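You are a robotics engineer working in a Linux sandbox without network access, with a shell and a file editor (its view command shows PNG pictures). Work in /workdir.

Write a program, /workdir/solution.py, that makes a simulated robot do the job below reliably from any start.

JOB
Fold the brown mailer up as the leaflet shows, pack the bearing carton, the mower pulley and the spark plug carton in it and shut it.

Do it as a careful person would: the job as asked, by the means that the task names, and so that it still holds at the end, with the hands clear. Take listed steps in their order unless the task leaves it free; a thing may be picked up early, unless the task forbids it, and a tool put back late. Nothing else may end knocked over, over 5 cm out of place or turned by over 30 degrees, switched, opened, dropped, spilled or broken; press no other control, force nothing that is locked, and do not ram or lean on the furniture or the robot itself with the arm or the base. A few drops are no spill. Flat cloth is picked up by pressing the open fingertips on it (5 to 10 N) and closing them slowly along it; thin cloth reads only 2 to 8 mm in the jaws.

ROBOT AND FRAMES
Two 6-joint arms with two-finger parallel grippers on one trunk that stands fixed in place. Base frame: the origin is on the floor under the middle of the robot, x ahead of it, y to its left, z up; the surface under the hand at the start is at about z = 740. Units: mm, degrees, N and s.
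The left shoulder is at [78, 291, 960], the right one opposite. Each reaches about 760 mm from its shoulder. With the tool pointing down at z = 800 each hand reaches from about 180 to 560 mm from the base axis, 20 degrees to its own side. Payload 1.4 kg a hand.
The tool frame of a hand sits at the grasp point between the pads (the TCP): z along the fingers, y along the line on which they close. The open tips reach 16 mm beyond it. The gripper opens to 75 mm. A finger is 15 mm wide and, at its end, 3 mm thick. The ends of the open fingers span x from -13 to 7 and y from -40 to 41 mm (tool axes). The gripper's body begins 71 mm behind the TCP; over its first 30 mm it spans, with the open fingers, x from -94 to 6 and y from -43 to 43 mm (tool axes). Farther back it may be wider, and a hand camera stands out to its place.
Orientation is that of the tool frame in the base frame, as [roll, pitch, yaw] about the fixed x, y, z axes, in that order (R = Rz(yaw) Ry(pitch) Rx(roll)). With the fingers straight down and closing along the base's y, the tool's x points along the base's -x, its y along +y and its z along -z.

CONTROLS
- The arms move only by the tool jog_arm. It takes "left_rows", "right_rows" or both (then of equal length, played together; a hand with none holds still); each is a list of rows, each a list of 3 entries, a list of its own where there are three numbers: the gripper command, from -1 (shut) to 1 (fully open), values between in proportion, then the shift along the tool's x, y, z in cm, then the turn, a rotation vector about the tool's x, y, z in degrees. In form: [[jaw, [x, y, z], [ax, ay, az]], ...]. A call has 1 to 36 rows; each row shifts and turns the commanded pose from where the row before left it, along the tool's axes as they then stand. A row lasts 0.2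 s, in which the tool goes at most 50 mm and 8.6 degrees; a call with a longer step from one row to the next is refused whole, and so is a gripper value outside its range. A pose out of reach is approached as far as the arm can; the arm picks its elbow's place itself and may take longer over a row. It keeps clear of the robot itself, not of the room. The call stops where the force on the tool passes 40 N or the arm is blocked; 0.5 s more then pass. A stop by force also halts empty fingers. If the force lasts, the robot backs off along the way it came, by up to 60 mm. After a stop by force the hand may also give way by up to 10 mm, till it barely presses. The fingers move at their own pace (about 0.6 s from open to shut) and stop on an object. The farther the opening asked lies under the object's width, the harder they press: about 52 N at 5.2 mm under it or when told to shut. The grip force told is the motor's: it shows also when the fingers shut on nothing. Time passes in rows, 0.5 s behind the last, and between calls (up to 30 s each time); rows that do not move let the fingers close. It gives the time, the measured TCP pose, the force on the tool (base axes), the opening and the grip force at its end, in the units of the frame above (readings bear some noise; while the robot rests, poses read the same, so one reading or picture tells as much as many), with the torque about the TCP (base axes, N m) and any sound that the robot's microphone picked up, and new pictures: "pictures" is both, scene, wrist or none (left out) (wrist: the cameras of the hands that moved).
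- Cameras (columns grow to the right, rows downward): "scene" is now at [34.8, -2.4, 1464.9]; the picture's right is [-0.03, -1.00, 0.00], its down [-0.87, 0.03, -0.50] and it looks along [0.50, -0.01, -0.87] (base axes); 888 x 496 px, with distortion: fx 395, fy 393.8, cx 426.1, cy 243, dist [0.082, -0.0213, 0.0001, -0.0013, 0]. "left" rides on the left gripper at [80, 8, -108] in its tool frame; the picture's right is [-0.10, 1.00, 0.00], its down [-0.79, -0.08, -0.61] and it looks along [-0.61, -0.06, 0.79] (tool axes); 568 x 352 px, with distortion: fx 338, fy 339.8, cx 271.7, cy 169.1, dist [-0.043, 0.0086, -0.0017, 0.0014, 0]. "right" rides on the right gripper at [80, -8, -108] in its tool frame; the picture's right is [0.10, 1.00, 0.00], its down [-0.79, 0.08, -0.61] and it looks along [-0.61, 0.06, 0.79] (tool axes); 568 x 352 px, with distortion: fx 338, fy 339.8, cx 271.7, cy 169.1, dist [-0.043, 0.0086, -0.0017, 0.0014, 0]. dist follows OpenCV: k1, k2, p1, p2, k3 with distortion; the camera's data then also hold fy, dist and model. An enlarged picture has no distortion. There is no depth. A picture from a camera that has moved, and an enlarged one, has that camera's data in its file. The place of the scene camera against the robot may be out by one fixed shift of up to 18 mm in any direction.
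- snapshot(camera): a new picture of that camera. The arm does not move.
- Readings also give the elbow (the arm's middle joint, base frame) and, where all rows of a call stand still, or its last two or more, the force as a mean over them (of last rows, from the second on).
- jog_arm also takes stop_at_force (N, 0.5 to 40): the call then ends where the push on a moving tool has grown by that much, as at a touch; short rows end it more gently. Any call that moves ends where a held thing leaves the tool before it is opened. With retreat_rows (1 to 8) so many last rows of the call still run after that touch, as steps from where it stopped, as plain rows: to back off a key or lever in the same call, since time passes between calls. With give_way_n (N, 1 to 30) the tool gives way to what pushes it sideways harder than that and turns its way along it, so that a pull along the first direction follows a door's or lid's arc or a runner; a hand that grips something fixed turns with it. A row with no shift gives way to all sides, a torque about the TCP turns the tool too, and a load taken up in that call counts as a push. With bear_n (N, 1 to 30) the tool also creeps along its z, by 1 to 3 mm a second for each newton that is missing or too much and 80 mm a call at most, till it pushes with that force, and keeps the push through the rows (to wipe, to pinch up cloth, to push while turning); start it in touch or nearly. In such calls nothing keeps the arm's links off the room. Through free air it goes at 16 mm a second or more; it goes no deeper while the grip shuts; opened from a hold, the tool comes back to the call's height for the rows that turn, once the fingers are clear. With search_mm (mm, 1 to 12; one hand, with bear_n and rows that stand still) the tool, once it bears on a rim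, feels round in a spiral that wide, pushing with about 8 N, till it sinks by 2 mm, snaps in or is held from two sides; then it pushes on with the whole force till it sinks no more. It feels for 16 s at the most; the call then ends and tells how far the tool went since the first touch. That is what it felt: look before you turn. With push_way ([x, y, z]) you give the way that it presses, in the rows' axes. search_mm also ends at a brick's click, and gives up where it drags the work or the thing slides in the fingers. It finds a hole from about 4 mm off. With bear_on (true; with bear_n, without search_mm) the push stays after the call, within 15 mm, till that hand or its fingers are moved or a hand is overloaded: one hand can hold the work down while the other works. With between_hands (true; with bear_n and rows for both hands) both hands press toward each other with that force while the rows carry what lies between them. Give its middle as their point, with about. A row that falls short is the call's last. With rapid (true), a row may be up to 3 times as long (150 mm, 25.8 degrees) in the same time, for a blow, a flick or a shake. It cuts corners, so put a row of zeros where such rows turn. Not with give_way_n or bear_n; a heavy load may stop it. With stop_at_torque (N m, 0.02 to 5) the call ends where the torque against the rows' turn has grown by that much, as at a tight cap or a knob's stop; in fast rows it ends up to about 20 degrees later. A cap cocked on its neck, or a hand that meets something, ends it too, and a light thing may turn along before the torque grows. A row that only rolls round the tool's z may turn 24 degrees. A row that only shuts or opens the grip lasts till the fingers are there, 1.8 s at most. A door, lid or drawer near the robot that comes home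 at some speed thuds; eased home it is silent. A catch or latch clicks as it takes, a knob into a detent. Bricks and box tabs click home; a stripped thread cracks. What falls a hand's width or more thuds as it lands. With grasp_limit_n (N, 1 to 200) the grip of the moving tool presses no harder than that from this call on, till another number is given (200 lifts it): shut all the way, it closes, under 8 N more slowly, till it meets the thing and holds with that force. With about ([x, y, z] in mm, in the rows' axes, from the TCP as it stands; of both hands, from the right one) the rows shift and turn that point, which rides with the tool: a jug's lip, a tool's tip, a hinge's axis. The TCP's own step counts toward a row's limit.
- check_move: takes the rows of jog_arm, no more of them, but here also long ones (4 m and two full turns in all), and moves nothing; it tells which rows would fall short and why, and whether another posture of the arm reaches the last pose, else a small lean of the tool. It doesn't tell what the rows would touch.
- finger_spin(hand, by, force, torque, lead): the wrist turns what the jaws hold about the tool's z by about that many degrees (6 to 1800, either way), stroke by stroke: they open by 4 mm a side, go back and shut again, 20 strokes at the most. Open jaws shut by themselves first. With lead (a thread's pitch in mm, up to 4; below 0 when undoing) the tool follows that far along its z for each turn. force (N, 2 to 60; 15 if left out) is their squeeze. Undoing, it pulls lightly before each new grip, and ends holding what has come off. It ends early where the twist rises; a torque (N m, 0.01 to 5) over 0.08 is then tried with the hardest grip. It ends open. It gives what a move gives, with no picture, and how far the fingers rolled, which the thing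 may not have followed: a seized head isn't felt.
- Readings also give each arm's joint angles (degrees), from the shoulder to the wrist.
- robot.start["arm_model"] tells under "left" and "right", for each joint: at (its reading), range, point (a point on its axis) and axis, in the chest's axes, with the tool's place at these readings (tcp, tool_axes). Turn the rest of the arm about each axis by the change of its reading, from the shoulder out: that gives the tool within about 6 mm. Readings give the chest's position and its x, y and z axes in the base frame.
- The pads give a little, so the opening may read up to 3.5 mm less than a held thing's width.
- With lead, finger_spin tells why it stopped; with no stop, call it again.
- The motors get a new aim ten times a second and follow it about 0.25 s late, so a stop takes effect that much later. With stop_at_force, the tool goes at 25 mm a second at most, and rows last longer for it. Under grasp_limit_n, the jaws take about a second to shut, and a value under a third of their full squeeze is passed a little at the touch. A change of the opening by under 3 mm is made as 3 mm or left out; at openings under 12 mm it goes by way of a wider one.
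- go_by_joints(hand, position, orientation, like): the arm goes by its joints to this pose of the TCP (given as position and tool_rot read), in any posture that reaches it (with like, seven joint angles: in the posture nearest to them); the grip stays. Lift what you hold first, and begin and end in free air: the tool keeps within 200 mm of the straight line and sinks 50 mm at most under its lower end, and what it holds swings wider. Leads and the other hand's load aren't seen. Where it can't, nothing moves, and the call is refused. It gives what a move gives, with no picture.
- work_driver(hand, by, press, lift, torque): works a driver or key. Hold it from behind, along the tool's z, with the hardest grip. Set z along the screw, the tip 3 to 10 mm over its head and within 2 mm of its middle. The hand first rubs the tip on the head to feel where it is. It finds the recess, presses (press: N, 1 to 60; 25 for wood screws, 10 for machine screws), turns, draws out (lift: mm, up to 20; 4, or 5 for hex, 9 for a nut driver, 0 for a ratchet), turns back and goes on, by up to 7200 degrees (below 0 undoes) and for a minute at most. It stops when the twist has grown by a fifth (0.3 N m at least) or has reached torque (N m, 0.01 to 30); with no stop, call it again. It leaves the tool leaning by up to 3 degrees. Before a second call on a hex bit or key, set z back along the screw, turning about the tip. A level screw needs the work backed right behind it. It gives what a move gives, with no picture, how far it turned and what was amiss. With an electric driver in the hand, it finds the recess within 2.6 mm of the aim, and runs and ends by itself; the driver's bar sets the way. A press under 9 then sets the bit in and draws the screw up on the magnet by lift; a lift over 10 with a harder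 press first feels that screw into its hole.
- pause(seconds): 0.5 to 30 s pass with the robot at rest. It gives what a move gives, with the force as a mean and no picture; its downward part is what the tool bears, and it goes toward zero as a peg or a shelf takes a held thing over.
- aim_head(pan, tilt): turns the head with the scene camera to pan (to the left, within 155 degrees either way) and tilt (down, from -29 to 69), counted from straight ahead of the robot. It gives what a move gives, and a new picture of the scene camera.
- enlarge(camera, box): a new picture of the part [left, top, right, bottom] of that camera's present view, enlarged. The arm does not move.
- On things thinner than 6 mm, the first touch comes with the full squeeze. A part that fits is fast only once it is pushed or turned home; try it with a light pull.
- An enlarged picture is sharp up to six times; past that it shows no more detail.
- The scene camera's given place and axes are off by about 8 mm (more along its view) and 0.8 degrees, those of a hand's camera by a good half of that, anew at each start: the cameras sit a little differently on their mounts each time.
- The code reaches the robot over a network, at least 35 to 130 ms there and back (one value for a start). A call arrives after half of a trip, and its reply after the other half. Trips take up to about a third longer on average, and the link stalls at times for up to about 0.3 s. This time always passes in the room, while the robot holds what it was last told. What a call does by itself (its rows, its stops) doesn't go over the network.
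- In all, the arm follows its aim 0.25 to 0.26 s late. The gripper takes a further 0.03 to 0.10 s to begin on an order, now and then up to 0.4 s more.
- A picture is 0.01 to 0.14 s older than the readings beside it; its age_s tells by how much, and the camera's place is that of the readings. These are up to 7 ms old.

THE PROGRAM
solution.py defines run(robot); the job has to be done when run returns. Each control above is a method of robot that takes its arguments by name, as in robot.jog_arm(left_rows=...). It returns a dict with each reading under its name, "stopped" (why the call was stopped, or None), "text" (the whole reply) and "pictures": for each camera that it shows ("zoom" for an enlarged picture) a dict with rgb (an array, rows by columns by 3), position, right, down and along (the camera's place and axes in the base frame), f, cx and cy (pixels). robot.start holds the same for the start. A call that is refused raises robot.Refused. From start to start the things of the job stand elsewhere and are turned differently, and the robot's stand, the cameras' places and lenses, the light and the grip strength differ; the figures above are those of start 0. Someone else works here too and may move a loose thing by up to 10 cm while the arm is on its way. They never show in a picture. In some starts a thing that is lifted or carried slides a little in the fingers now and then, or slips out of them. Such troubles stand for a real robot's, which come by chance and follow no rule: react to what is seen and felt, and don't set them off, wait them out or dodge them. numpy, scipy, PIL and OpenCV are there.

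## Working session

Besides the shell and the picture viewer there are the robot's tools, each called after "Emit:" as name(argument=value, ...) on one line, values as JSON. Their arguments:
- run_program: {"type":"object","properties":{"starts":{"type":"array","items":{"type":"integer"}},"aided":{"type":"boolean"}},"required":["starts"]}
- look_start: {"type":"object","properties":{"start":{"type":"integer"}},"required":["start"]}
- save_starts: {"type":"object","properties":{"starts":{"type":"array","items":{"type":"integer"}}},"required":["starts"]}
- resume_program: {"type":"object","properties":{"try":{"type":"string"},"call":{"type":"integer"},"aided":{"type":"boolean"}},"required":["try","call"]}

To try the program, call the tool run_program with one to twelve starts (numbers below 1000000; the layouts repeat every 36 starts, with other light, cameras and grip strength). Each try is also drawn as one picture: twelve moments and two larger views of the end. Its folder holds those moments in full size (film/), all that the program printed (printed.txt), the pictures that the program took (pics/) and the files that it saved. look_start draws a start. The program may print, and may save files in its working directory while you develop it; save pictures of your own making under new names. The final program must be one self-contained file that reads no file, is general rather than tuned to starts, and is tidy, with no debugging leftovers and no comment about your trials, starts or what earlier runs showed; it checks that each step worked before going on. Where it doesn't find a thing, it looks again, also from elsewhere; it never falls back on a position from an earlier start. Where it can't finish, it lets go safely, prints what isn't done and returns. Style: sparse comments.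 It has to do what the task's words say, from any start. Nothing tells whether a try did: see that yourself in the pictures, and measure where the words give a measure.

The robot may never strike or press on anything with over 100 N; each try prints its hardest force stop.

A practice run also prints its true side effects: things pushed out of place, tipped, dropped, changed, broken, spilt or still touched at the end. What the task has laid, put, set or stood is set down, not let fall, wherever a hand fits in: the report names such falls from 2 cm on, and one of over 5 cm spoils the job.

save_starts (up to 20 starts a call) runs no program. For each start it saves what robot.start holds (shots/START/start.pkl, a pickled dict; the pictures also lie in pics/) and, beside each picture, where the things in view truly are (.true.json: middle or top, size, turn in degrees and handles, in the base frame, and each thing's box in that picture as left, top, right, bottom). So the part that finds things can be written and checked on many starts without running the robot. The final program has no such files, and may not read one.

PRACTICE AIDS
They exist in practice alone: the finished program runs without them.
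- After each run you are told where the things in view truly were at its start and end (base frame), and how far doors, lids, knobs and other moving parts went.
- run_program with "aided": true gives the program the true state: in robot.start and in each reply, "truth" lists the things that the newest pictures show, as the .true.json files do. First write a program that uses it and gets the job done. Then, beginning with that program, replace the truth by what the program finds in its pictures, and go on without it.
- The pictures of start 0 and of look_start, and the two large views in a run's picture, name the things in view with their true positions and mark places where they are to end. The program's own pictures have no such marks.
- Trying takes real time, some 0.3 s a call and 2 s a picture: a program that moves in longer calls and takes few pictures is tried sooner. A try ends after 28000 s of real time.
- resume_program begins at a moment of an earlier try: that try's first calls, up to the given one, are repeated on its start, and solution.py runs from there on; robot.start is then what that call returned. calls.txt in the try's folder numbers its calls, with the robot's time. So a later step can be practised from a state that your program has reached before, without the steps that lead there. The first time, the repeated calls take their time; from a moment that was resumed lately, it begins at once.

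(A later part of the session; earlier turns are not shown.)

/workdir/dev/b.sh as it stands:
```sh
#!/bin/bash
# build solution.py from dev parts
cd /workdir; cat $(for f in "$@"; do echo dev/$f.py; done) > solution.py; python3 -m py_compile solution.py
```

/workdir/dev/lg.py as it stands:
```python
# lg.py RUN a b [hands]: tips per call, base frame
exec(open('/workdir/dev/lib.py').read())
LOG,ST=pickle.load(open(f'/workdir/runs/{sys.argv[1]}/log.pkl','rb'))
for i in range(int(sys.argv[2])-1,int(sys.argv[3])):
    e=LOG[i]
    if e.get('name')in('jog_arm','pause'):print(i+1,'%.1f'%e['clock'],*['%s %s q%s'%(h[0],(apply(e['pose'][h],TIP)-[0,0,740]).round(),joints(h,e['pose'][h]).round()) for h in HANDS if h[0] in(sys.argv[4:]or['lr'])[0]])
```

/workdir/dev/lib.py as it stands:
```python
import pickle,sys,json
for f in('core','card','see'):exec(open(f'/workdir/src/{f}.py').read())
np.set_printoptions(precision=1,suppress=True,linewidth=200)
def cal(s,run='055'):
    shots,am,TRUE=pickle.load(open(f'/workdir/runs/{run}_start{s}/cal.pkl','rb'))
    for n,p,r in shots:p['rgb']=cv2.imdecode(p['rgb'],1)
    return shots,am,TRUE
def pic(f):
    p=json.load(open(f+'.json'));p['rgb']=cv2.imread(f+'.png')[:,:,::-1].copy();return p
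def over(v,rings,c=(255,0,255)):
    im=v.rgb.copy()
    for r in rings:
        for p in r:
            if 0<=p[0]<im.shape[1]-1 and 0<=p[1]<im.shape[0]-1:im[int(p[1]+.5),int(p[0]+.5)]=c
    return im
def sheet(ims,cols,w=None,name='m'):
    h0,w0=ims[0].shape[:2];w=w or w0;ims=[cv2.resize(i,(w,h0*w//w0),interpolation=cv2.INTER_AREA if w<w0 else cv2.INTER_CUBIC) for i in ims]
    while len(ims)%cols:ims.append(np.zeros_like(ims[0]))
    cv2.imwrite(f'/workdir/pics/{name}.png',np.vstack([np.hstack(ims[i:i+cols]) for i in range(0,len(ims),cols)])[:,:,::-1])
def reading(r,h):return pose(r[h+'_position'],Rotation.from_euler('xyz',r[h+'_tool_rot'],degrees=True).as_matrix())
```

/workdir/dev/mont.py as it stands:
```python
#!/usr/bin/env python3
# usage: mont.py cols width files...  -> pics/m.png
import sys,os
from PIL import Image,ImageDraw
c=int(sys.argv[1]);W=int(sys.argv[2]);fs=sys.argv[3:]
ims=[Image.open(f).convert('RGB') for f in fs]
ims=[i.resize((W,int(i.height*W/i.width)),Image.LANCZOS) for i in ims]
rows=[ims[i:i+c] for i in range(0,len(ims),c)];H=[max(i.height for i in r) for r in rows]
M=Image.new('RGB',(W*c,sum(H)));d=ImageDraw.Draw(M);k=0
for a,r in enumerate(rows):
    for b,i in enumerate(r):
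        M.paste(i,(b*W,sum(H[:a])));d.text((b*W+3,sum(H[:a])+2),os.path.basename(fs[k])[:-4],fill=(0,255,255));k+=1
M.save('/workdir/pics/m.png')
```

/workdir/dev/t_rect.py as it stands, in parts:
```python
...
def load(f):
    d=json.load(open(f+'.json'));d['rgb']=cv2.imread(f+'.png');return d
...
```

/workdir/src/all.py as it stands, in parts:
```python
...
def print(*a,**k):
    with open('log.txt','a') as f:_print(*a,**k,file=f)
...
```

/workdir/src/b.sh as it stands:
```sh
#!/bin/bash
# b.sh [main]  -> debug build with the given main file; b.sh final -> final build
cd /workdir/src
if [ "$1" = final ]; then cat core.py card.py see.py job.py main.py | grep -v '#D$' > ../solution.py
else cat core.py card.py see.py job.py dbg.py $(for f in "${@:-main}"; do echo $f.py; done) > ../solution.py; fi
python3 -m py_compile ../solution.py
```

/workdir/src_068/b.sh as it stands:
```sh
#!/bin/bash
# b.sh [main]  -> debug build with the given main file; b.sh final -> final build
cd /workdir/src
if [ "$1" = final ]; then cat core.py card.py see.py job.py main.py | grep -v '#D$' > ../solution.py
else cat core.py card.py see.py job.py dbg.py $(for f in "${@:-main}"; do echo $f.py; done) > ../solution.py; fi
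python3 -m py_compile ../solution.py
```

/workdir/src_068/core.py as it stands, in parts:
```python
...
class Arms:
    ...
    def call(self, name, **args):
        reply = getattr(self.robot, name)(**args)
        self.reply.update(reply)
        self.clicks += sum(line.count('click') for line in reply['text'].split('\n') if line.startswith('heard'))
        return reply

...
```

```bash
cd /workdir; grep -v '^  saw' runs/069_start0/log.txt | cut -c1-190
```

```text
cal 0.86 [-0.1 -0.9  0.5  0.6  1.1  2.3] [ 0.2 -1.3  1.2 -0.2  0.9  4.9] [15.2  7.9  9.8]
== finding the mailer #28 25s (0,0,0,0/0)
  things 593,241 371,310 457,-322
  things 593,241 370,310 449,-470
  things 593,241 372,463 449,-470
  things 554,463 372,463 449,-470
== making room #61 66s (0,0,0,0/0)
square #70 76s (0,-1,1,0/0)
 >> left hand OOR: row 22 (row 22: the arm would meet the other arm; short by 4.0 mm and 3.0 degrees)
buckled #75 84s (-1,0,1,0/0) L[-122,95,8 e-71,-4,-6 w75] R[120,97,11 e69,-5,0 w75] lbe=12 rbe=17
 >> left hand OOR: row 1 (row 1: the arm would meet the other arm; short by 3.0 mm and 1.0 degrees)
lifted #78 87s (-1,0,1,0/0) L[-108,95,46 e-48,5,6 w75] R[107,95,46 e47,4,4 w75] lbe=44 rbe=44
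set #84 93s (1,-1,1,0/0) L[-162,105,49 e0,0,0 w74] R[160,108,49 e0,1,0 w75] lbe=19 rbe=18
pinch #87 99s (-1,0,6,0/2) L[-127,104,24 e5,-1,0 w2] R[126,104,25 e-6,-1,1 w2] lbe=40 rbe=39
regrip #95 110s (1,-7,2,0/1) L[-130,77,45 e2,-2,2 w2] R[130,79,45 e-1,-1,1 w2] back=40
over #99 117s (-1,3,1,1/0) L[-138,41,36 e1,-2,3 w2] R[136,41,37 e-4,-2,5 w2] back=79 lbe=-12 rbe=-11
one hand #106 126s (0,0,0,0/0) L[-136,40,36 e1,-2,3 w2] R[52,37,45 e0,-1,-2 w0] back=138 rbe=-6
on wall #108 128s (0,0,0,0/0) L[-136,40,35 e2,-2,3 w2] R[51,36,28 e-13,30,18 w0]
let go #111 131s (0,-1,0,0/0) R[51,35,27 e-13,29,18 w0]
flat #116 144s (0,-1,0,0/0) R[48,45,14 e-17,42,36 w0] back=142 lbe=-16 rbe=-16
up #119 150s (2,-25,1,-6/0) back=86 lbe=-2 rbe=-2
== the back wall #123 154s (0,-1,0,0/0)
far #138 174s (0,-1,0,0/0)
ear #147 187s (0,2,1,-1/0) L[-156,69,42 e-1,3,3 w2] back=91 lbe=1
turned #149 192s (1,6,1,-2/0) L[-60,46,42 e3,7,3 w2] lbe=148
in #155 216s (0,8,0,-2/0) back=82 lbe=88
ear #167 232s (1,0,1,0/0) R[156,66,40 e1,0,1 w2] back=91
turned #169 237s (0,2,2,1/1) R[63,39,41 e-1,1,3 w2] rbe=144
in #175 261s (0,6,0,1/0) back=83 rbe=86
== the back ears #176 261s (0,6,0,1/0)
 >> right hand OOR: row 21 (row 21: the arm would meet the other arm; short by 4.0 mm and 3.0 degrees)
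buckled #185 272s (0,4,1,0/0) L[-123,-89,10 e-70,-13,-6 w75] R[122,-86,8 e67,-11,-9 w75] lfe=17 rfe=13
 >> right hand OOR: row 1 (row 1: the arm would meet the other arm; short by 3.0 mm and 1.0 degrees)
lifted #188 275s (59,12,0,5/0) L[-65,-91,45 e-1,-1,-5 w75] R[61,-90,52 e-3,-1,1 w75] back=76 lfe=9 rfe=72
set #200 285s (1,-1,0,0/0) L[-166,-102,50 e0,-1,1 w75] R[156,-107,52 e0,0,3 w75] rfe=55
 >> left hand OOR: row 28 (row 28: the arm would meet the other arm; short by 5.0 mm and 3.0 degrees)
buckled #206 295s (8,19,3,-1/1) L[-60,-75,15 e-35,-2,-15 w75] R[71,-88,7 e26,-7,-4 w75] lfe=86 rfe=92
lifted #208 298s (5,7,11,-1/9) L[-66,-86,40 e-12,1,-8 w75] R[70,-100,36 e13,-4,-9 w75] lfe=76 rfe=81
set #218 307s (0,-1,0,0/0) L[-162,-104,49 e-1,0,0 w75] R[161,-105,49 e0,0,0 w75] lfe=43 rfe=72
pinch #221 313s (-2,5,0,-1/0) L[-131,-106,23 e1,-1,-1 w2] R[132,-104,27 e0,0,3 w2] rfe=40
regrip #229 325s (2,7,1,-1/0) L[-128,-78,46 e4,2,2 w2] R[130,-80,44 e-2,0,0 w2] front=40 lfe=40
over #233 333s (-3,2,2,1/1) L[-137,-39,38 e2,4,6 w2] R[137,-39,36 e-2,4,4 w2] front=135 lfe=-12 rfe=-12
one hand #240 349s (1,0,2,0/1) L[-134,-40,38 e2,4,6 w2] R[53,-47,47 e0,0,0 w0] rfe=-1
on wall #242 351s (0,0,1,0/0) L[-135,-40,37 e2,4,5 w2] R[56,-41,29 e-13,13,22 w0]
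let go #245 354s (0,2,0,0/0) R[56,-42,27 e-13,12,20 w0] back=74 lfe=-3
flat #250 370s (0,2,0,0/0) R[57,-38,15 e-21,25,47 w0] front=153 lfe=-43 rfe=-45
up #253 375s (0,8,1,2/0) front=90 lfe=-7 rfe=-8
  flute front 90.0 0.23
== the front wall #257 379s (0,0,1,0/0)
ear #266 394s (0,0,1,0/0) L[-150,-59,39 e-1,0,1 w2] lfe=7
turned #268 399s (0,2,1,-1/0) L[-66,-41,40 e0,5,1 w2] front=93 lfe=150
in #274 423s (0,2,0,-1/0) front=90 lfe=87
ear #283 436s (0,-1,1,0/0) R[150,-61,37 e1,-2,-1 w2] rfe=8
turned #285 442s (0,1,1,1/0) R[66,-42,37 e-1,4,-1 w2] rfe=150
in #291 465s (0,1,0,0/0) rfe=88
== the front ears #293 467s (0,1,0,0/0)
tilt #302 474s (0,-1,1,0/0) R[105,32,51 e1,1,-1 w2] rbe=91
tilt #305 476s (0,0,0,0/0) R[105,22,43 e-1,3,0 w2] back=85
  flute front 90.5 0.26
  flute front 90.5 0.26
tilt #314 483s (0,0,1,0/0) L[-107,-23,41 e-1,-2,0 w2] lfe=90
  flute front 86.5 0.27
tilt #317 484s (0,0,1,0/0) L[-106,-27,45 e0,-1,-1 w2] front=86
astride #326 494s (0,0,1,0/0) L[-105,7,22 e0,0,-1 w2]
held #331 500s (0,0,1,-1/0) L[-105,7,22 e0,0,-1 w2] rbe=86
under #338 507s (1,6,13,3/6) L[-110,8,22 e-1,1,0 w2] R[227,-1,7 e-1,-1,-4 w0] lfe=87 lo=6
press #340 512s (-1,6,1,3/0) L[-111,5,18 e38,54,39 w2] R[226,-2,6 e-2,-2,-5 w0] lo=1 ri=4 ro=8 rt=4
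90 #342 517s (-1,6,0,3/0) R[121,-1,92 e-1,3,-1 w68] rbe=89 ri=6 ro=87 rt=7
top #344 520s (-1,6,0,3/0) R[89,-6,67 e0,9,8 w69] ri=13 ro=90 rt=43
roll #346 522s (-5,5,0,2/0) R[77,-9,47 e11,16,-2 w55] lfe=90 rt=92
 >> stopped in row 10 (right hand): the held thing left the tool
roll #349 527s (-7,5,0,1/0) R[77,-10,31 e22,5,-3 w43] ri=37 rt=99
roll #351 529s (-7,5,0,1/0) R[79,-7,10 e11,6,-1 w41] ri=52
roll #353 532s (-8,5,0,1/0) R[97,-6,8 e-13,5,-4 w9] ri=108 rt=72
shut #355 533s (-8,5,0,1/0) R[97,-6,8 e-13,5,-4 w8]
open #358 536s (-8,5,0,1/0) R[100,-2,79 e-5,-2,-16 w34] ri=99 rt=80
 >> heard: click, click
apex #373 545s (0,-1,0,0/0) R[103,-8,67 e-14,19,36 w0] ri=92 rt=87
== the right side #379 554s (0,1,0,-2/0)
astride #388 563s (1,-1,1,1/0) R[106,6,22 e1,-1,0 w9]
under #401 577s (1,0,17,1/9) L[-229,-2,7 e-1,-2,-4 w0] R[109,8,24 e0,1,1 w8]
press #403 582s (3,-1,1,1/0) L[-229,-2,7 e-1,-2,-4 w0] R[109,4,21 e-39,50,33 w8] li=3 lo=6 lt=3
90 #405 587s (3,-1,1,1/0) L[-124,0,90 e0,3,-3 w68] li=6 lo=86 lt=7
top #407 590s (3,-1,0,1/0) L[-89,-6,69 e3,8,7 w69] li=13 lo=90 lt=41
roll #409 592s (4,-2,0,2/0) L[-80,-10,50 e-10,11,-5 w54] lt=91
roll #411 595s (5,-2,0,2/0) L[-81,-11,36 e-26,-2,-5 w42] li=34 lt=100
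roll #413 598s (5,-2,0,2/0) L[-82,-7,16 e-14,1,0 w42] li=49
 >> heard: click, click | stopped in row 10 (left hand): the held thing left the tool
roll #416 602s (6,-1,0,1/0) L[-101,-5,14 e10,5,0 w10] li=100 lt=80
shut #418 603s (6,-1,0,1/0) L[-101,-4,14 e10,6,0 w9]
open #421 606s (6,-1,0,1/0) L[-99,6,87 e6,6,-8 w34]
apex #435 614s (1,-1,0,0/0) L[-104,-8,69 e14,15,28 w0] li=93 lt=86
apex #446 628s (1,0,1,0/0) R[104,-8,68 e-16,21,33 w0] back=89 front=89 ri=86 rt=94
== the left side #449 632s (1,0,0,0/0)
got #457 642s (1,0,0,0/0) L[-469,169,3 e0,0,-2 w29]
 >> stopped in row 5 (left hand): the held thing left the tool
over #462 650s (1,0,0,0/0) L[-1,-4,96 e-1,-1,1 w0]
  items spark -440,138,9 bearing -475,-17,8 mower 461,45,8
got #475 667s (0,0,0,0/0) L[-473,-15,4 e0,-1,-1 w54]
over #479 677s (0,0,0,0/0) L[-64,4,95 e0,0,0 w54]
  items spark -440,138,9 bearing -50,7,11 mower 461,45,8
got #493 696s (0,0,0,0/0) R[462,46,3 e0,-1,-2 w52]
over #497 704s (0,0,0,0/0) R[64,3,95 e0,-1,0 w52]
  items spark -440,138,9 bearing -50,7,11 mower 50,7,11
== packing #505 714s (0,0,0,0/0)
lid #512 724s (1,0,0,0/0) L[-84,70,112 e0,1,-1 w2]
flap #521 736s (1,-1,1,0/0) L[-85,71,112 e5,4,15 w2] R[39,86,219 e-1,1,2 w2] lid=-6
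turned #523 742s (-1,2,1,2/0) L[-88,73,111 e2,5,15 w2] R[40,62,200 e0,-1,5 w2] tuck=96
== the flap #532 764s (1,2,0,0/0) lid=1 tuck=54
wings #539 772s (1,0,1,0/0) L[-122,67,125 e0,0,-5 w2] R[122,68,124 e0,1,-6 w2]
turned #541 778s (0,3,1,0/0) L[-95,42,127 e-2,-1,-3 w2] R[95,43,127 e1,0,-3 w2] lw=97 rw=98
== the wings #546 794s (0,3,0,0/0) lw=54 rw=55
beside #550 801s (0,0,0,0/0) L[-155,65,144 e1,-1,0 w58] R[155,67,145 e-1,1,0 w58]
squeezed #553 814s (-1,-1,0,1/0) L[-61,64,139 e1,-2,5 w8] R[60,64,139 e-2,-2,5 w8] lw=172 rw=172
free #558 828s (-1,0,0,1/0) L[-60,20,124 e6,1,18 w8] lid=35 rw=103
ridge #563 835s (0,0,0,0/0) L[-58,5,110 e5,2,15 w8] R[16,-56,169 e-1,0,0 w75] lid=52
bent #565 839s (2,0,0,11/0) L[-53,-14,107 e-9,43,17 w8] R[23,-11,120 e13,-37,-27 w75] lid=56 tuck=115
lowered #567 842s (0,4,0,15/0) L[-53,-22,90 e-6,49,28 w8] R[25,-11,92 e21,-41,-36 w75] lid=70
in #569 844s (-1,9,0,15/0) L[-58,-10,89 e5,-4,14 w8] R[24,-59,133 e-1,3,-3 w75] tuck=102
FAILED the mailer was lost from sight
end #575 844s (-1,9,0,15/0)
```

```bash
cd /workdir && for s in 2 3 4; do echo "=== $s"; grep -v '^  saw' runs/069_start$s/log.txt | sed -n '/== the front ears/,$p' | cut -c1-170 | head -30; done
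```

```text
=== 2
== the front ears #285 482s (3,-1,0,-1/0)
tilt #293 489s (0,1,1,0/0) R[111,27,46 e0,-3,-2 w2] rbe=83
tilt #296 490s (1,0,2,0/1) R[107,20,42 e0,0,-1 w2] back=86 rbe=87
tilt #299 492s (1,-1,3,1/1) R[108,19,41 e3,-2,-2 w2]
  flute front 90.0 0.29
  flute front 90.5 0.30
tilt #307 498s (0,-1,2,0/1) L[-105,-23,41 e0,1,-1 w2] front=89
  flute front 84.5 0.30
tilt #310 500s (0,0,1,0/0) L[-105,-26,43 e-1,5,-3 w2] front=84
astride #320 512s (1,0,1,0/1) L[-105,7,22 e0,0,-1 w2] lbe=89
held #325 518s (1,1,2,0/1) L[-105,8,21 e0,1,-2 w2] rbe=84
under #332 527s (1,5,16,1/8) L[-108,10,20 e0,3,-2 w2] R[229,4,17 e1,4,6 w0] lo=8
press #334 532s (1,3,1,1/0) L[-108,5,17 e22,60,45 w2] R[229,4,16 e1,4,6 w0] lo=1 ri=4 ro=8 rt=4
90 #336 537s (1,3,1,1/0) R[130,-2,100 e6,0,6 w68] rbe=89 ri=7 ro=83 rt=8
top #338 540s (1,3,0,1/0) R[95,-8,81 e0,7,22 w68] ri=13 ro=90 rt=27
roll #340 543s (-2,1,0,-1/0) R[82,-12,63 e12,6,8 w57] rt=71
roll #342 546s (-5,0,0,-1/0) R[80,-12,50 e29,-4,10 w44] ri=24 rt=92
roll #344 549s (-5,0,0,-1/0) R[83,-7,34 e16,0,18 w40] ri=38 rt=99
roll #346 551s (-5,0,0,-1/0) R[97,-4,29 e-16,5,17 w18] lfe=91 ri=80 rt=86
shut #348 553s (-5,0,0,-1/0) R[97,-4,29 e-16,5,17 w18]
open #351 556s (-5,0,1,-1/0) R[107,-1,99 e2,-1,4 w34] rbe=86 ri=43 ro=52 rt=56
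apex #362 565s (0,1,0,0/0) R[105,-3,52 e-20,16,19 w0] ro=34
apex #370 574s (0,1,1,0/0) R[104,18,34 e-31,13,21 w0] rbe=83
apex #378 583s (0,2,0,0/0) R[106,-28,63 e-27,20,41 w0] front=90 lfe=88 ro=37
FAILED the right wall did not click home
end #380 586s (0,2,0,0/0) rt=53
=== 3
== the front ears #307 486s (2,2,0,0/0)
tilt #316 493s (0,0,1,0/0) R[106,28,49 e-1,-1,0 w2] rbe=89
tilt #319 494s (1,0,1,0/0) R[107,22,44 e1,3,1 w2] back=86
  flute front 87.5 0.28
  flute front 87.5 0.29
tilt #328 502s (1,0,1,0/0) L[-105,-24,45 e1,0,1 w3]
  flute front 85.5 0.29
tilt #331 503s (1,0,1,0/0) L[-104,-25,47 e2,0,1 w3]
astride #341 513s (1,1,1,0/0) L[-105,7,24 e0,0,1 w2] lbe=88
held #346 519s (2,2,4,0/2) L[-104,7,24 e1,0,1 w2] rbe=83
under #358 529s (4,7,21,2/11) L[-107,10,24 e2,3,0 w2] R[228,-1,8 e0,-1,-3 w0] lfe=86 lo=11
press #360 533s (5,3,1,3/0) L[-107,3,20 e40,53,42 w2] R[228,-1,8 e0,-1,-3 w0] lbe=85 lo=1 ri=4 ro=9 rt=5
90 #362 538s (3,1,1,1/0) R[126,-1,94 e4,3,1 w68] rbe=89 ri=7 ro=86 rt=8
top #364 541s (-4,-8,1,-4/0) R[91,-7,76 e3,9,17 w68] lbe=91 lfe=92 ri=13 ro=90 rt=26
roll #366 544s (-8,-11,0,-6/0) R[76,-15,51 e10,11,3 w56] lbe=94 lfe=95 rt=85
roll #368 547s (-11,11,2,4/1) R[77,-8,33 e23,7,-1 w44] lbe=88 lfe=88 ri=47 rt=90
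 >> stopped in row 2 (right hand): the held thing left the tool
roll #372 552s (-12,12,0,4/0) R[76,-11,22 e8,2,12 w42] rt=96
roll #374 554s (-12,12,1,5/0) R[90,-9,19 e-21,2,8 w34] ri=60 rt=98
shut #376 556s (-12,12,1,5/0) R[90,-9,19 e-21,2,8 w34]
open #379 559s (-6,11,1,5/0) R[100,-3,90 e-5,-3,-5 w34] ri=36 ro=66 rt=68 rw=34
apex #385 564s (0,0,0,0/0) R[105,-7,66 e-9,23,38 w0] ri=38 ro=62 rt=75 rw=29
apex #399 575s (0,1,0,0/0) R[104,40,64 e-16,48,62 w0] rbe=85 ri=41 ro=50 rw=-1
apex #411 586s (1,1,0,0/0) R[102,-31,67 e-18,29,51 w0] rw=11
FAILED the right wall did not click home
end #413 588s (1,1,1,0/0) ri=32 rt=57
=== 4
== the front ears #337 539s (2,-3,0,-1/0)
tilt #346 547s (0,0,1,0/0) R[111,24,46 e0,-2,-1 w2] rbe=84
tilt #349 549s (0,0,1,0/0) R[108,19,42 e1,0,-1 w2] back=86
  flute front 91.5 0.27
  flute front 91.5 0.27
tilt #358 557s (-1,0,1,0/0) L[-107,-23,40 e-1,-1,-1 w2]
  flute front 84.5 0.04
tilt #365 558s (1,-1,0,-180/0) L[107,26,44 e2,-1,-1 w2] front=85
 >> left hand OOR: row 16 (row 16: the arm would meet the other arm; short by 4.0 mm and 3.0 degrees)
 >> left hand OOR: row 1 (row 1: the arm would meet the other arm; short by 8.0 mm and 6.0 degrees)
 >> left hand OOR: row 1 (row 1: the arm would meet the other arm; short by 9.0 mm and 6.0 degrees)
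 >> left hand OOR: row 1 (row 1: the arm would meet the other arm; short by 11.0 mm and 7.0 degrees)
 >> left hand OOR: row 1 (row 1: the arm would meet the other arm; short by 10.0 mm and 6.0 degrees)
 >> left hand OOR: row 1 (row 1: the arm would meet the other arm; short by 10.0 mm and 6.0 degrees)
  flute front 60.0 0.04
tilt #377 569s (-1,3,6,-179/1) L[126,32,45 e20,25,-1 w3] back=89 lfe=56 rbe=102
 >> left hand OOR: row 1 (row 1: the arm would meet the other arm; short by 4.0 mm and 3.0 degrees)
 >> left hand OOR: row 1 (row 1: the arm would meet the other arm; short by 9.0 mm and 6.0 degrees)
 >> left hand OOR: row 1 (row 1: the arm would meet the other arm; short by 11.0 mm and 6.0 degrees)
 >> left hand OOR: row 1 (row 1: the arm would meet the other arm; short by 15.0 mm and 7.0 degrees)
 >> left hand OOR: row 1 (row 1: the arm would meet the other arm; short by 15.0 mm and 6.0 degrees)
 >> left hand OOR: row 1 (row 1: the arm would meet the other arm; short by 15.0 mm and 6.0 degrees)
  flute front 60.0 0.04
tilt #389 577s (-1,2,6,-179/1) L[127,32,45 e21,25,-1 w3]
 >> left hand OOR: row 1 (row 1: the arm would meet the other arm; short by 4.0 mm and 3.0 degrees)
 >> left hand OOR: row 1 (row 1: the arm would meet the other arm; short by 10.0 mm and 6.0 degrees)
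 >> left hand OOR: row 1 (row 1: the arm would meet the other arm; short by 11.0 mm and 6.0 degrees)
 >> left hand OOR: row 1 (row 1: the arm would meet the other arm; short by 14.0 mm and 7.0 degrees)
 >> left hand OOR: row 1 (row 1: the arm would meet the other arm; short by 15.0 mm and 6.0 degrees)
 >> left hand OOR: row 1 (row 1: the arm would meet the other arm; short by 15.0 mm and 6.0 degrees)
```

```bash
cd /workdir && for s in 1 2 3 4 6; do echo "=== $s"; grep -v '^  saw' runs/069_start$s/log.txt | grep -E '^(buckled|lifted|set|cal|square| >> stop|  things|FAIL)' | cut -c1-150 | head -24; done
```

```text
=== 1
cal 0.81 [-0.7 -0.4  0.5 -0.7 -2.   1.8] [ 0.5 -1.2  0.8 -0.9  1.4 -1. ] [ 4.1 -2.7 12. ]
  things 295,367 337,507 234,-259
  things 473,470 337,507 234,-259
  things 473,470 337,507 291,-465
 >> stopped in row 22 (right hand): the force on the tool passed its limit at 40 N (the readings are from after the stop)
square #110 137s (1,1,1,1/0)
buckled #116 145s (13,0,1,-1/0) L[-53,101,13 e0,1,-1 w75] R[50,105,22 e0,3,10 w74]
lifted #119 149s (13,0,1,-1/0) L[-58,91,42 e2,1,0 w75] R[59,92,51 e-2,0,8 w74]
set #129 158s (2,1,1,0/0) L[-161,103,49 e0,0,0 w75] R[161,102,46 e0,-2,-3 w74]
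buckled #135 168s (-1,2,1,0/0) L[-120,97,13 e-86,-2,-7 w75] R[119,94,9 e88,-10,-6 w75] lbe=18 rbe=14
lifted #138 172s (-7,1,1,0/0) L[-58,90,31 e-6,2,-4 w75] R[59,88,38 e5,-3,-1 w74] lbe=7 rbe=4
set #148 181s (2,1,1,0/0) L[-160,102,48 e1,-2,-1 w75] R[161,101,46 e0,-3,-3 w74]
 >> stopped in row 28 (left hand): the arm was blocked (hand on something outside)
buckled #154 191s (1,1,1,0/0) L[-122,90,24 e-1,5,0 w75] R[130,90,18 e5,0,1 w74] lbe=12
 >> stopped in row 14 (left hand): the arm was blocked (hand on the other arm)
lifted #156 194s (1,1,1,0/0) L[-48,105,20 e-1,5,0 w75] R[56,104,23 e5,0,1 w74]
set #162 201s (2,0,1,0/0) L[-161,102,48 e0,0,-1 w75] R[160,104,48 e-1,1,-1 w74]
FAILED the back ears could not be lifted
=== 2
cal 0.95 [ 0.5 -1.   0.7 -1.7 -1.  -3.3] [-0.7 -1.   0.4  0.3 -0.7 -0.2] [-4.1 -3.2 -0.9]
  things 384,242 492,229 389,-493
  things 391,467 492,229 389,-493
  things 391,467 531,467 389,-493
square #66 77s (0,1,1,0/0)
buckled #72 86s (1,3,1,0/0) L[-121,95,9 e-69,-6,-7 w75] R[121,97,12 e70,-4,2 w75] lbe=12 rbe=17
lifted #74 89s (1,3,1,0/0) L[-113,94,38 e-53,3,-5 w75] R[111,95,44 e51,5,2 w75] lbe=34 rbe=40
set #79 95s (0,1,1,0/0) L[-162,104,48 e0,1,-1 w75] R[162,103,49 e1,0,0 w74] lbe=12 rbe=16
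buckled #84 104s (-30,3,2,2/1) L[-44,103,20 e-10,1,-2 w74] R[46,102,11 e13,1,0 w74] lbe=170 rbe=69
lifted #87 108s (-50,-5,1,2/0) L[-52,91,38 e0,1,0 w75] R[53,89,36 e1,0,-1 w75] lbe=93 rbe=43
set #101 120s (0,1,1,0/0) L[-161,104,47 e0,0,-2 w75] R[162,102,46 e0,-2,-3 w74] lbe=65 rbe=37
buckled #201 306s (0,9,1,1/0) L[-121,-86,12 e-68,-10,-4 w75] R[123,-91,10 e71,-17,-7 w75] lfe=18 rfe=14
lifted #203 309s (-26,11,0,1/0) L[-71,-92,47 e-7,-3,-5 w75] R[73,-91,50 e9,-3,-3 w75] back=82 lfe=123 rfe=57
set #213 319s (0,1,1,0/0) L[-162,-106,46 e-1,-1,-3 w75] R[161,-104,49 e0,0,0 w75] lfe=63 rfe=26
FAILED the right wall did not click home
=== 3
cal 0.94 [ 0.  -1.3  1.2  0.9  1.1 -1.5] [ 0.4 -1.2  1.2  0.  -0.1  2.8] [-13.6  10.2 -17.3]
  things 507,378 548,492 282,-171
  things 416,470 548,492 282,-171
  things 416,470 548,492 292,-457
square #67 75s (0,0,1,0/0)
buckled #72 82s (-2,3,0,0/0) L[-123,96,10 e-71,-6,-3 w75] R[118,96,13 e68,-7,-1 w75] lbe=13 rbe=18
lifted #74 85s (4,1,1,0/0) L[-67,88,44 e-6,-3,0 w75] R[62,93,44 e1,0,0 w74] lbe=6 rbe=9
set #80 91s (0,0,1,0/0) L[-166,101,46 e0,-2,-3 w75] R[157,103,49 e0,0,0 w74]
buckled #85 100s (11,2,1,0/0) L[-114,95,17 e-78,-8,0 w75] R[97,96,25 e65,-8,11 w75] lbe=22 rbe=77
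lifted #87 103s (84,3,1,0/0) L[-56,89,40 e-2,-2,0 w75] R[53,92,40 e-1,1,0 w74] lbe=8
set #99 112s (1,0,1,0/0) L[-166,102,48 e-1,-1,-1 w75] R[157,105,50 e-1,1,1 w74] rbe=60
buckled #104 122s (-11,-2,1,1/0) L[-38,95,28 e-13,-5,12 w75] R[55,97,6 e15,-5,-4 w74] lbe=155 rbe=85
lifted #106 125s (-25,-6,1,1/0) L[-53,89,44 e-1,-1,9 w75] R[54,88,36 e-1,-1,-5 w74] lbe=147 rbe=79
set #116 135s (1,0,1,0/0) L[-162,103,47 e0,0,-2 w75] R[162,103,48 e0,-1,-1 w74] lbe=89 rbe=61
buckled #217 313s (0,4,1,1/0) L[-119,-88,15 e-67,-13,-1 w75] R[123,-87,12 e70,-11,-4 w75] lfe=17 rfe=18
lifted #219 316s (-28,6,1,0/0) L[-71,-93,53 e-7,-5,1 w75] R[70,-90,46 e6,-1,-5 w75] back=84 lfe=125 lo=0 rfe=56
set #229 324s (0,0,1,0/0) L[-161,-104,48 e0,0,-1 w75] R[162,-104,49 e0,1,0 w75] lfe=65 rfe=25
 >> stopped in row 2 (right hand): the held thing left the tool
FAILED the right wall did not click home
=== 4
cal 0.90 [ 0.1 -1.   0.8  0.2  1.3 -0.3] [ 0.8 -1.6  1.5 -1.9  0.5 -1.6] [12.9  3.  -0.2]
  things 410,343 464,451 435,-234
  things 334,467 464,451 435,-234
  things 334,467 464,451 432,-467
square #68 77s (0,1,1,0/0)
buckled #73 86s (-2,3,0,0/0) L[-122,96,9 e-72,-4,-2 w75] R[120,95,10 e71,-7,-4 w75] lbe=14 rbe=16
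lifted #75 89s (-2,2,1,0/0) L[-115,94,38 e-56,5,-2 w75] R[110,93,42 e49,1,-1 w75] lbe=34 rbe=38
set #81 95s (0,1,1,0/0) L[-160,101,48 e0,0,-1 w75] R[163,103,50 e-1,0,1 w75] lbe=13 rbe=15
buckled #86 105s (81,-2,1,-4/0) L[-50,100,13 e-16,1,-2 w74] R[46,105,17 e16,1,2 w74] rbe=83
lifted #88 108s (82,-2,1,-4/0) L[-54,88,36 e-2,0,1 w75] R[54,90,37 e0,-1,-2 w75]
set #104 122s (1,1,1,-1/0) L[-161,105,50 e0,1,1 w75] R[162,104,49 e0,0,0 w75] rbe=63
buckled #109 132s (4,2,3,0/1) L[-59,95,12 e-34,2,-3 w75] R[69,102,7 e31,-5,-7 w75] lbe=86 rbe=92
lifted #111 135s (2,-8,15,0/5) L[-65,87,25 e-16,1,-4 w75] R[70,89,35 e15,-3,-8 w75] lbe=79
set #121 144s (1,0,1,0/0) L[-163,104,48 e-1,0,-1 w75] R[161,104,50 e0,0,0 w75] lbe=45 rbe=83
buckled #225 333s (1,4,1,0/0) L[-121,-88,12 e-68,-12,-4 w75] R[124,-90,11 e72,-15,-5 w75] lfe=17 rfe=18
lifted #227 336s (-44,8,2,-2/1) L[-68,-91,49 e-5,-3,-2 w75] R[71,-93,45 e8,-4,-6 w75] lfe=144 rfe=35
set #239 346s (0,0,1,0/0) L[-161,-105,48 e0,-1,-1 w75] R[162,-105,48 e0,-1,-1 w75] lfe=74 rfe=14
buckled #245 357s (-5,18,3,0/1) L[-71,-85,10 e-29,-9,-4 w75] R[60,-74,15 e34,-1,-6 w75] back=85 lfe=87 rfe=88
lifted #247 360s (0,6,13,0/9) L[-70,-96,44 e-12,-4,-4 w75] R[69,-87,45 e14,0,-3 w75] rfe=80
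set #257 370s (0,0,0,0/0) L[-161,-106,46 e0,-2,-3 w75] R[162,-104,48 e1,0,-1 w75] lfe=74 rfe=49
FAILED the right wall did not click home
=== 6
cal 0.94 [ 1.6 -1.1  1.  -1.7  1.9 -0.6] [ 1.  -1.3  1.5 -1.   2.7 -2.6] [12.5 -2.4  7.2]
  things 452,187 353,349 641,-251
  things 452,187 347,465 641,-251
  things 453,187 347,465 657,-252
  things 452,187 347,465 675,-252
  things 452,187 347,465 691,-253
  things 452,187 347,466 708,-253
  things 452,187 347,465 720,-253
  things 452,187 347,465 722,-253
square #120 171s (-1,0,1,0/0)
buckled #126 182s (0,2,1,0/0) L[-121,96,11 e-70,-14,-5 w75] R[121,96,13 e66,-12,-2 w75] lbe=18 rbe=20
lifted #128 186s (0,2,1,0/0) L[-108,94,46 e-45,-3,-4 w75] R[104,96,51 e40,0,1 w75] lbe=43 rbe=49
set #133 191s (-1,1,1,-1/0) L[-162,104,50 e0,0,1 w75] R[160,104,50 e-1,-1,1 w75] lbe=18 rbe=22
buckled #247 382s (1,6,0,0/0) L[-121,-90,11 e-69,-15,-5 w75] R[121,-89,12 e68,-13,-4 w75] lfe=19 rfe=21
lifted #249 385s (6,6,2,0/1) L[-72,-92,48 e-9,-3,-4 w75] R[71,-92,47 e7,-3,-4 w75] lfe=76 rfe=94
set #254 390s (1,1,0,0/0) L[-166,-98,50 e0,1,0 w75] R[157,-105,49 e0,0,0 w75] lfe=37 rfe=46
 >> stopped in row 10 (right hand): the held thing left the tool
 >> stopped in row 10 (left hand): the held thing left the tool
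 >> stopped in row 8 (left hand): the held thing left the tool
FAILED the mailer was lost from sight
```

```bash
cd /workdir && python3 dev/lg.py 069_start2 326 332 r; python3 dev/lg.py 069_start0 332 338 r; python3 - <<'E'
import pickle,glob
for r,n in(('069_start3',362),('069_start2',336),('069_start0',342)):
    LOG,ST=pickle.load(open(f'/workdir/runs/{r}/log.pkl','rb'));T=LOG[n-1]['truth'];print(r,{k:round(v['now']) for k,v in T.items() if 'now' in v and ('lid' in k or k in('back wall','front wall'))})
E
ls runs/069_start3/pics | grep png | awk -F_ '$1>355 && $1<420' | tr '\n' ' '; grep -n 'snapshot' runs/069_start3/calls.txt | awk -F: '$1>355&&$1<381' | cut -c1-60
```

```text
326 522.2 r [ 411. -262.    5.] q[-21.  45. 136. -35.  33.  25.]
327 523.1 r [ 410. -262.    7.] q[-21.  45. 136. -34.  33.  25.]
328 523.9 r [ 411. -262.   10.] q[-21.  44. 136. -34.  33.  25.]
330 525.7 r [ 412. -263.   11.] q[-21.  44. 136. -34.  33.  25.]
331 527.1 r [ 426. -220.   17.] q[-13.  44. 139. -46.  38.  37.]
332 502.8 r [ 475. -274.   21.] q[-18.  52. 101.  15.  31.  -1.]
333 503.5 r [ 474. -273.   12.] q[-18.  53. 101.  14.  31.  -1.]
334 504.2 r [ 473. -273.   11.] q[-18.  53. 101.  14.  31.  -1.]
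336 505.9 r [ 474. -273.   11.] q[-18.  53. 101.  14.  31.  -1.]
337 507.3 r [ 470. -225.    7.] q[-12.  51. 109.  -2.  32.  11.]
069_start3 {'front wall': 85, 'left lid wing': 1, 'back wall': 86, 'right lid wing': 0, 'lid': 0}
069_start2 {'front wall': 84, 'right lid wing': 0, 'left lid wing': 1, 'back wall': 87, 'lid': 0}
069_start0 {'front wall': 86, 'right lid wing': 1, 'back wall': 86, 'left lid wing': 0, 'lid': 0}
360_zoom.png 364_scene.png 369_scene.png 372_zoom.png 373_zoom.png 374_zoom.png 375_zoom.png 376_zoom.png 378_zoom.png 381_scene.png 383_scene.png 385_scene.png 387_scene.png 389_scene.png 391_scene.png 395_scene.png 397_scene.png 399_scene.png 402_scene.png 403_zoom.png 406_zoom.png 408_scene.png 410_zoom.png 411_zoom.png 412_zoom.png 416_zoom.png 417_zoom.png 418_zoom.png 419_zoom.png 358:358 528.8 s snapshot
360:360 533.2 s snapshot
362:362 538.5 s snapshot
364:364 541.3 s snapshot
366:366 544.5 s snapshot
368:368 547.1 s snapshot
372:372 551.8 s snapshot
374:374 554.4 s snapshot
376:376 555.6 s snapshot
379:379 558.6 s snapshot
```

```bash
cd /workdir && cat > dev/crop.py <<'E'
# crop.py RUN cols call... : the scene snapshots of these calls, middle part -> pics/m.png
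import sys,re,glob,subprocess
from PIL import Image
run=sys.argv[1];calls=[l.split() for l in open(f'/workdir/runs/{run}/calls.txt') if l[0].isdigit()]
shots=[int(c[0]) for c in calls if c[3] in('snapshot','enlarge','aim_head')]
fs=sorted(glob.glob(f'/workdir/runs/{run}/pics/*.png'),key=lambda f:int(f.split('/')[-1].split('_')[0]))
fs=[f for f in fs if not f.split('/')[-1].startswith('000')][::-1];m=dict(zip(shots[::-1],fs));out=[]
for n in sys.argv[3:]:
    k=max(c for c in shots if c<=int(n));im=Image.open(m[k])
    if 'scene' in m[k]:im=im.crop((270,130,590,340))
    im.save(f'/tmp/{k}.png');out.append(f'/tmp/{k}.png')
c=int(sys.argv[2]);subprocess.run(['python3','/workdir/dev/mont.py',str(c),str(min(800,1600//c))]+out)
E
head -3 runs/069_start3/calls.txt; python3 dev/crop.py 069_start3 3 360 362 364 366 368 376
```

```text
1 3.0 s jog_arm
2 4.1 s aim_head
3 4.8 s enlarge
```

View /workdir/pics/m.png

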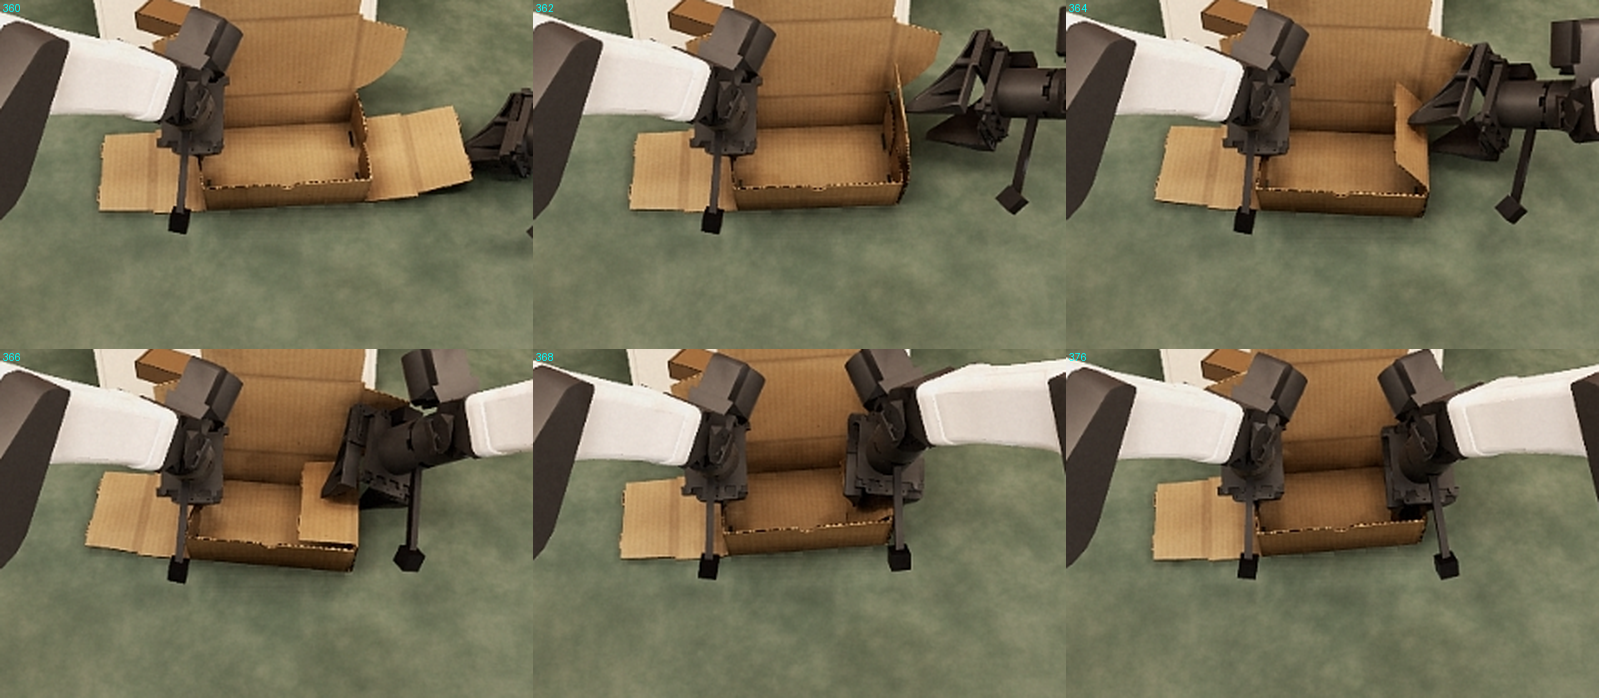

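```bash
cd /workdir && cat dev/cl.py dev/lib.py | cut -c1-220; cat dev/ov2.py | cut -c1-220
```

```text
exec(open('/workdir/dev/lib.py').read())
from scipy.spatial import cKDTree
def boxpts(x0,x1,y0,y1,z0,z1,st=7):
    g=[np.linspace(a,b,max(2,int(abs(b-a)/st)+2)) for a,b in((x0,x1),(y0,y1),(z0,z1))]
    return np.stack(np.meshgrid(*g),-1).reshape(-1,3)
def ball(c,r):
    k=np.arange(70)+.5;z=1-2*k/70;a=k*2.39996;s=np.sqrt(1-z*z);return c+r*np.c_[s*np.cos(a),s*np.sin(a),z]
def links(h,q):
    s=1 if h=='left' else -1;R=rz(-s*q[0]);p=np.array([60,300*s,960.0])+R@[20,0,0];P=[p]
    for turn,link in((q[1],[0,0,264]),(q[2]-90,[245,0,60]),(q[3],[74,0,0])):R=R@ry(turn);p=p+R@link;P.append(p)
    return P
def hand(h,T,k):
    w=k/2;o={}
    for s,n in((1,'f+'),(-1,'f-')):
        P=[]
        for d in list(range(0,30,3))+list(range(30,88,6)):
            x0=np.interp(d,[0,30,70,87],[-1,-31,-70,-94]);t=np.interp(d,[0,30,70,87],[3,9,27,20])
            P+=[[x,s*(w+y),16-d] for x in np.linspace(x0,7,int((7-x0)/5)+2) for y in (0,t*np.interp(x,[x0,x0+.5*(7-x0),7],[.5,1,1]))]
        o[n]=np.array(P)
    o['body']=boxpts(-94,6,-45,45,-101,-68,10)
    o['motor']=np.array([[-44+30*cosd(a),30*sind(a),z] for a in range(0,360,30) for z in range(-170,-100,10)])
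    sg=1 if h=='left' else -1
    o['cam']=np.vstack([boxpts(72,100,sg*8-13,sg*8+13,-134,-102),boxpts(0,80,-9,9,-115,-97)])
    o={k:apply(T,v) for k,v in o.items()};P=links(h,joints(h,T))
    o['wrist']=np.vstack([ball(P[3],48),ball(P[2],48)]);o['arm']=np.vstack([ball(p,38) for p in np.linspace(P[2],P[1],6)[1:]])
    return o
def polydist(poly,Q):
    A=np.array(poly,float);B=np.roll(A,-1,0);E=B-A;d=Q[:,None,:2]-A
    t=np.clip((d*E).sum(2)/(E*E).sum(1),0,1);e=np.linalg.norm(d-t[...,None]*E,axis=2).min(1)
    y=Q[:,1:2];cr=((A[:,1]>y)!=(B[:,1]>y))&(Q[:,:1]<A[:,0]+(y-A[:,1])*E[:,0]/np.where(E[:,1]==0,1e-9,E[:,1]))
    e=np.where(cr.sum(1)%2==1,0,e)
    return np.hypot(e,Q[:,2]-1.5)-1.5
def short(n):return ''.join(w[0] for w in n.split()) if ' ' in n else n
def check(tag,M,ang,lim=10,skip=(),**hs):
    out=[];H={}
    for h,(T,j) in hs.items():
        T=M@T;H[h]=P=hand(h,T,j);q=joints(h,T);mm=np.minimum(q-LOW,HIGH-q);s=[]
        for part,X in P.items():
            Y=apply(inv(M),X)
            if Y[:,2].min()<lim:s.append('%s/table %.0f'%(part,Y[:,2].min()))
            for n in PANELS:
                Q=place(n,ang)
                if (Q[2,2]>.999 and abs(Q[2,3])<1) or(part[0]=='f' and any(k in n for k in skip)):continue
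                d=polydist(PANELS[n][3],apply(inv(Q),Y)).min()
                if d<lim:s.append('%s/%s %.0f'%(part,short(n),d))
            c=np.linalg.norm(np.maximum(0,np.c_[X[:,0]-155,X[:,2]-895]),axis=1).min()
            if c<25 and part!='arm':s.append('%s/CHEST %.0f'%(part,c))
        out.append('%s m%.0f(q%d) %s'%(h[0].upper(),mm.min(),mm.argmin()+1,', '.join(s)))
    if len(H)==2:
        d=cKDTree(np.vstack(list(H['left'].values()))).query(np.vstack(list(H['right'].values())))[0].min()
        out.append('arms %.0f'%d)
    print(tag,' | '.join(out))
FRONT=np.array([0.0,-1,0])
def leaning(lean,tilt):return np.array([-sind(lean)*cosd(tilt),sind(tilt),-cosd(lean)*cosd(tilt)])
def finger(u,v,w,lean=0.0,tilt=25.0,offset=0.0):return tool([u,v,w],leaning(lean,tilt),FRONT,offset)
def EG(s,th,ph,f,y=0,u=139,h=38):
    w='back' if s>0 else 'front';n='right '+w+' ear'
    return place(n,{w:th,n:ph})@tool([u,s*(66.5+h),1.5],[-cosd(f),-s*sind(f),0],np.array([s*sind(f),-cosd(f),0]),y)
import pickle,sys,json
for f in('core','card','see'):exec(open(f'/workdir/src/{f}.py').read())
np.set_printoptions(precision=1,suppress=True,linewidth=200)
def cal(s,run='055'):
    shots,am,TRUE=pickle.load(open(f'/workdir/runs/{run}_start{s}/cal.pkl','rb'))
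    for n,p,r in shots:p['rgb']=cv2.imdecode(p['rgb'],1)
    return shots,am,TRUE
def pic(f):
    p=json.load(open(f+'.json'));p['rgb']=cv2.imread(f+'.png')[:,:,::-1].copy();return p
def over(v,rings,c=(255,0,255)):
    im=v.rgb.copy()
    for r in rings:
        for p in r:
            if 0<=p[0]<im.shape[1]-1 and 0<=p[1]<im.shape[0]-1:im[int(p[1]+.5),int(p[0]+.5)]=c
    return im
def sheet(ims,cols,w=None,name='m'):
    h0,w0=ims[0].shape[:2];w=w or w0;ims=[cv2.resize(i,(w,h0*w//w0),interpolation=cv2.INTER_AREA if w<w0 else cv2.INTER_CUBIC) for i in ims]
    while len(ims)%cols:ims.append(np.zeros_like(ims[0]))
    cv2.imwrite(f'/workdir/pics/{name}.png',np.vstack([np.hstack(ims[i:i+cols]) for i in range(0,len(ims),cols)])[:,:,::-1])
def reading(r,h):return pose(r[h+'_position'],Rotation.from_euler('xyz',r[h+'_tool_rot'],degrees=True).as_matrix())
# ov2.py RUN pic call [name=angle..]: overlay of the believed model
exec(open('/workdir/dev/lib.py').read())
LOG,ST=pickle.load(open(f'/workdir/runs/{sys.argv[1]}/log.pkl','rb'));ims=[]
for a in sys.argv[2:]:
    p,n=a.split(':');S=pickle.loads(ST[int(n)][1]);v=View(pic(f'/workdir/runs/{sys.argv[1]}/pics/{p}_zoom'));v.pose=v.pose@S['fix'];print(S['folds'])
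    ims+=[over(v,[v.project(apply(S['M'],rims(S['folds'])))]),np.uint8(np.dstack([v.card,v.behind,0*v.card])*255)]
sheet(ims,2,750)
```

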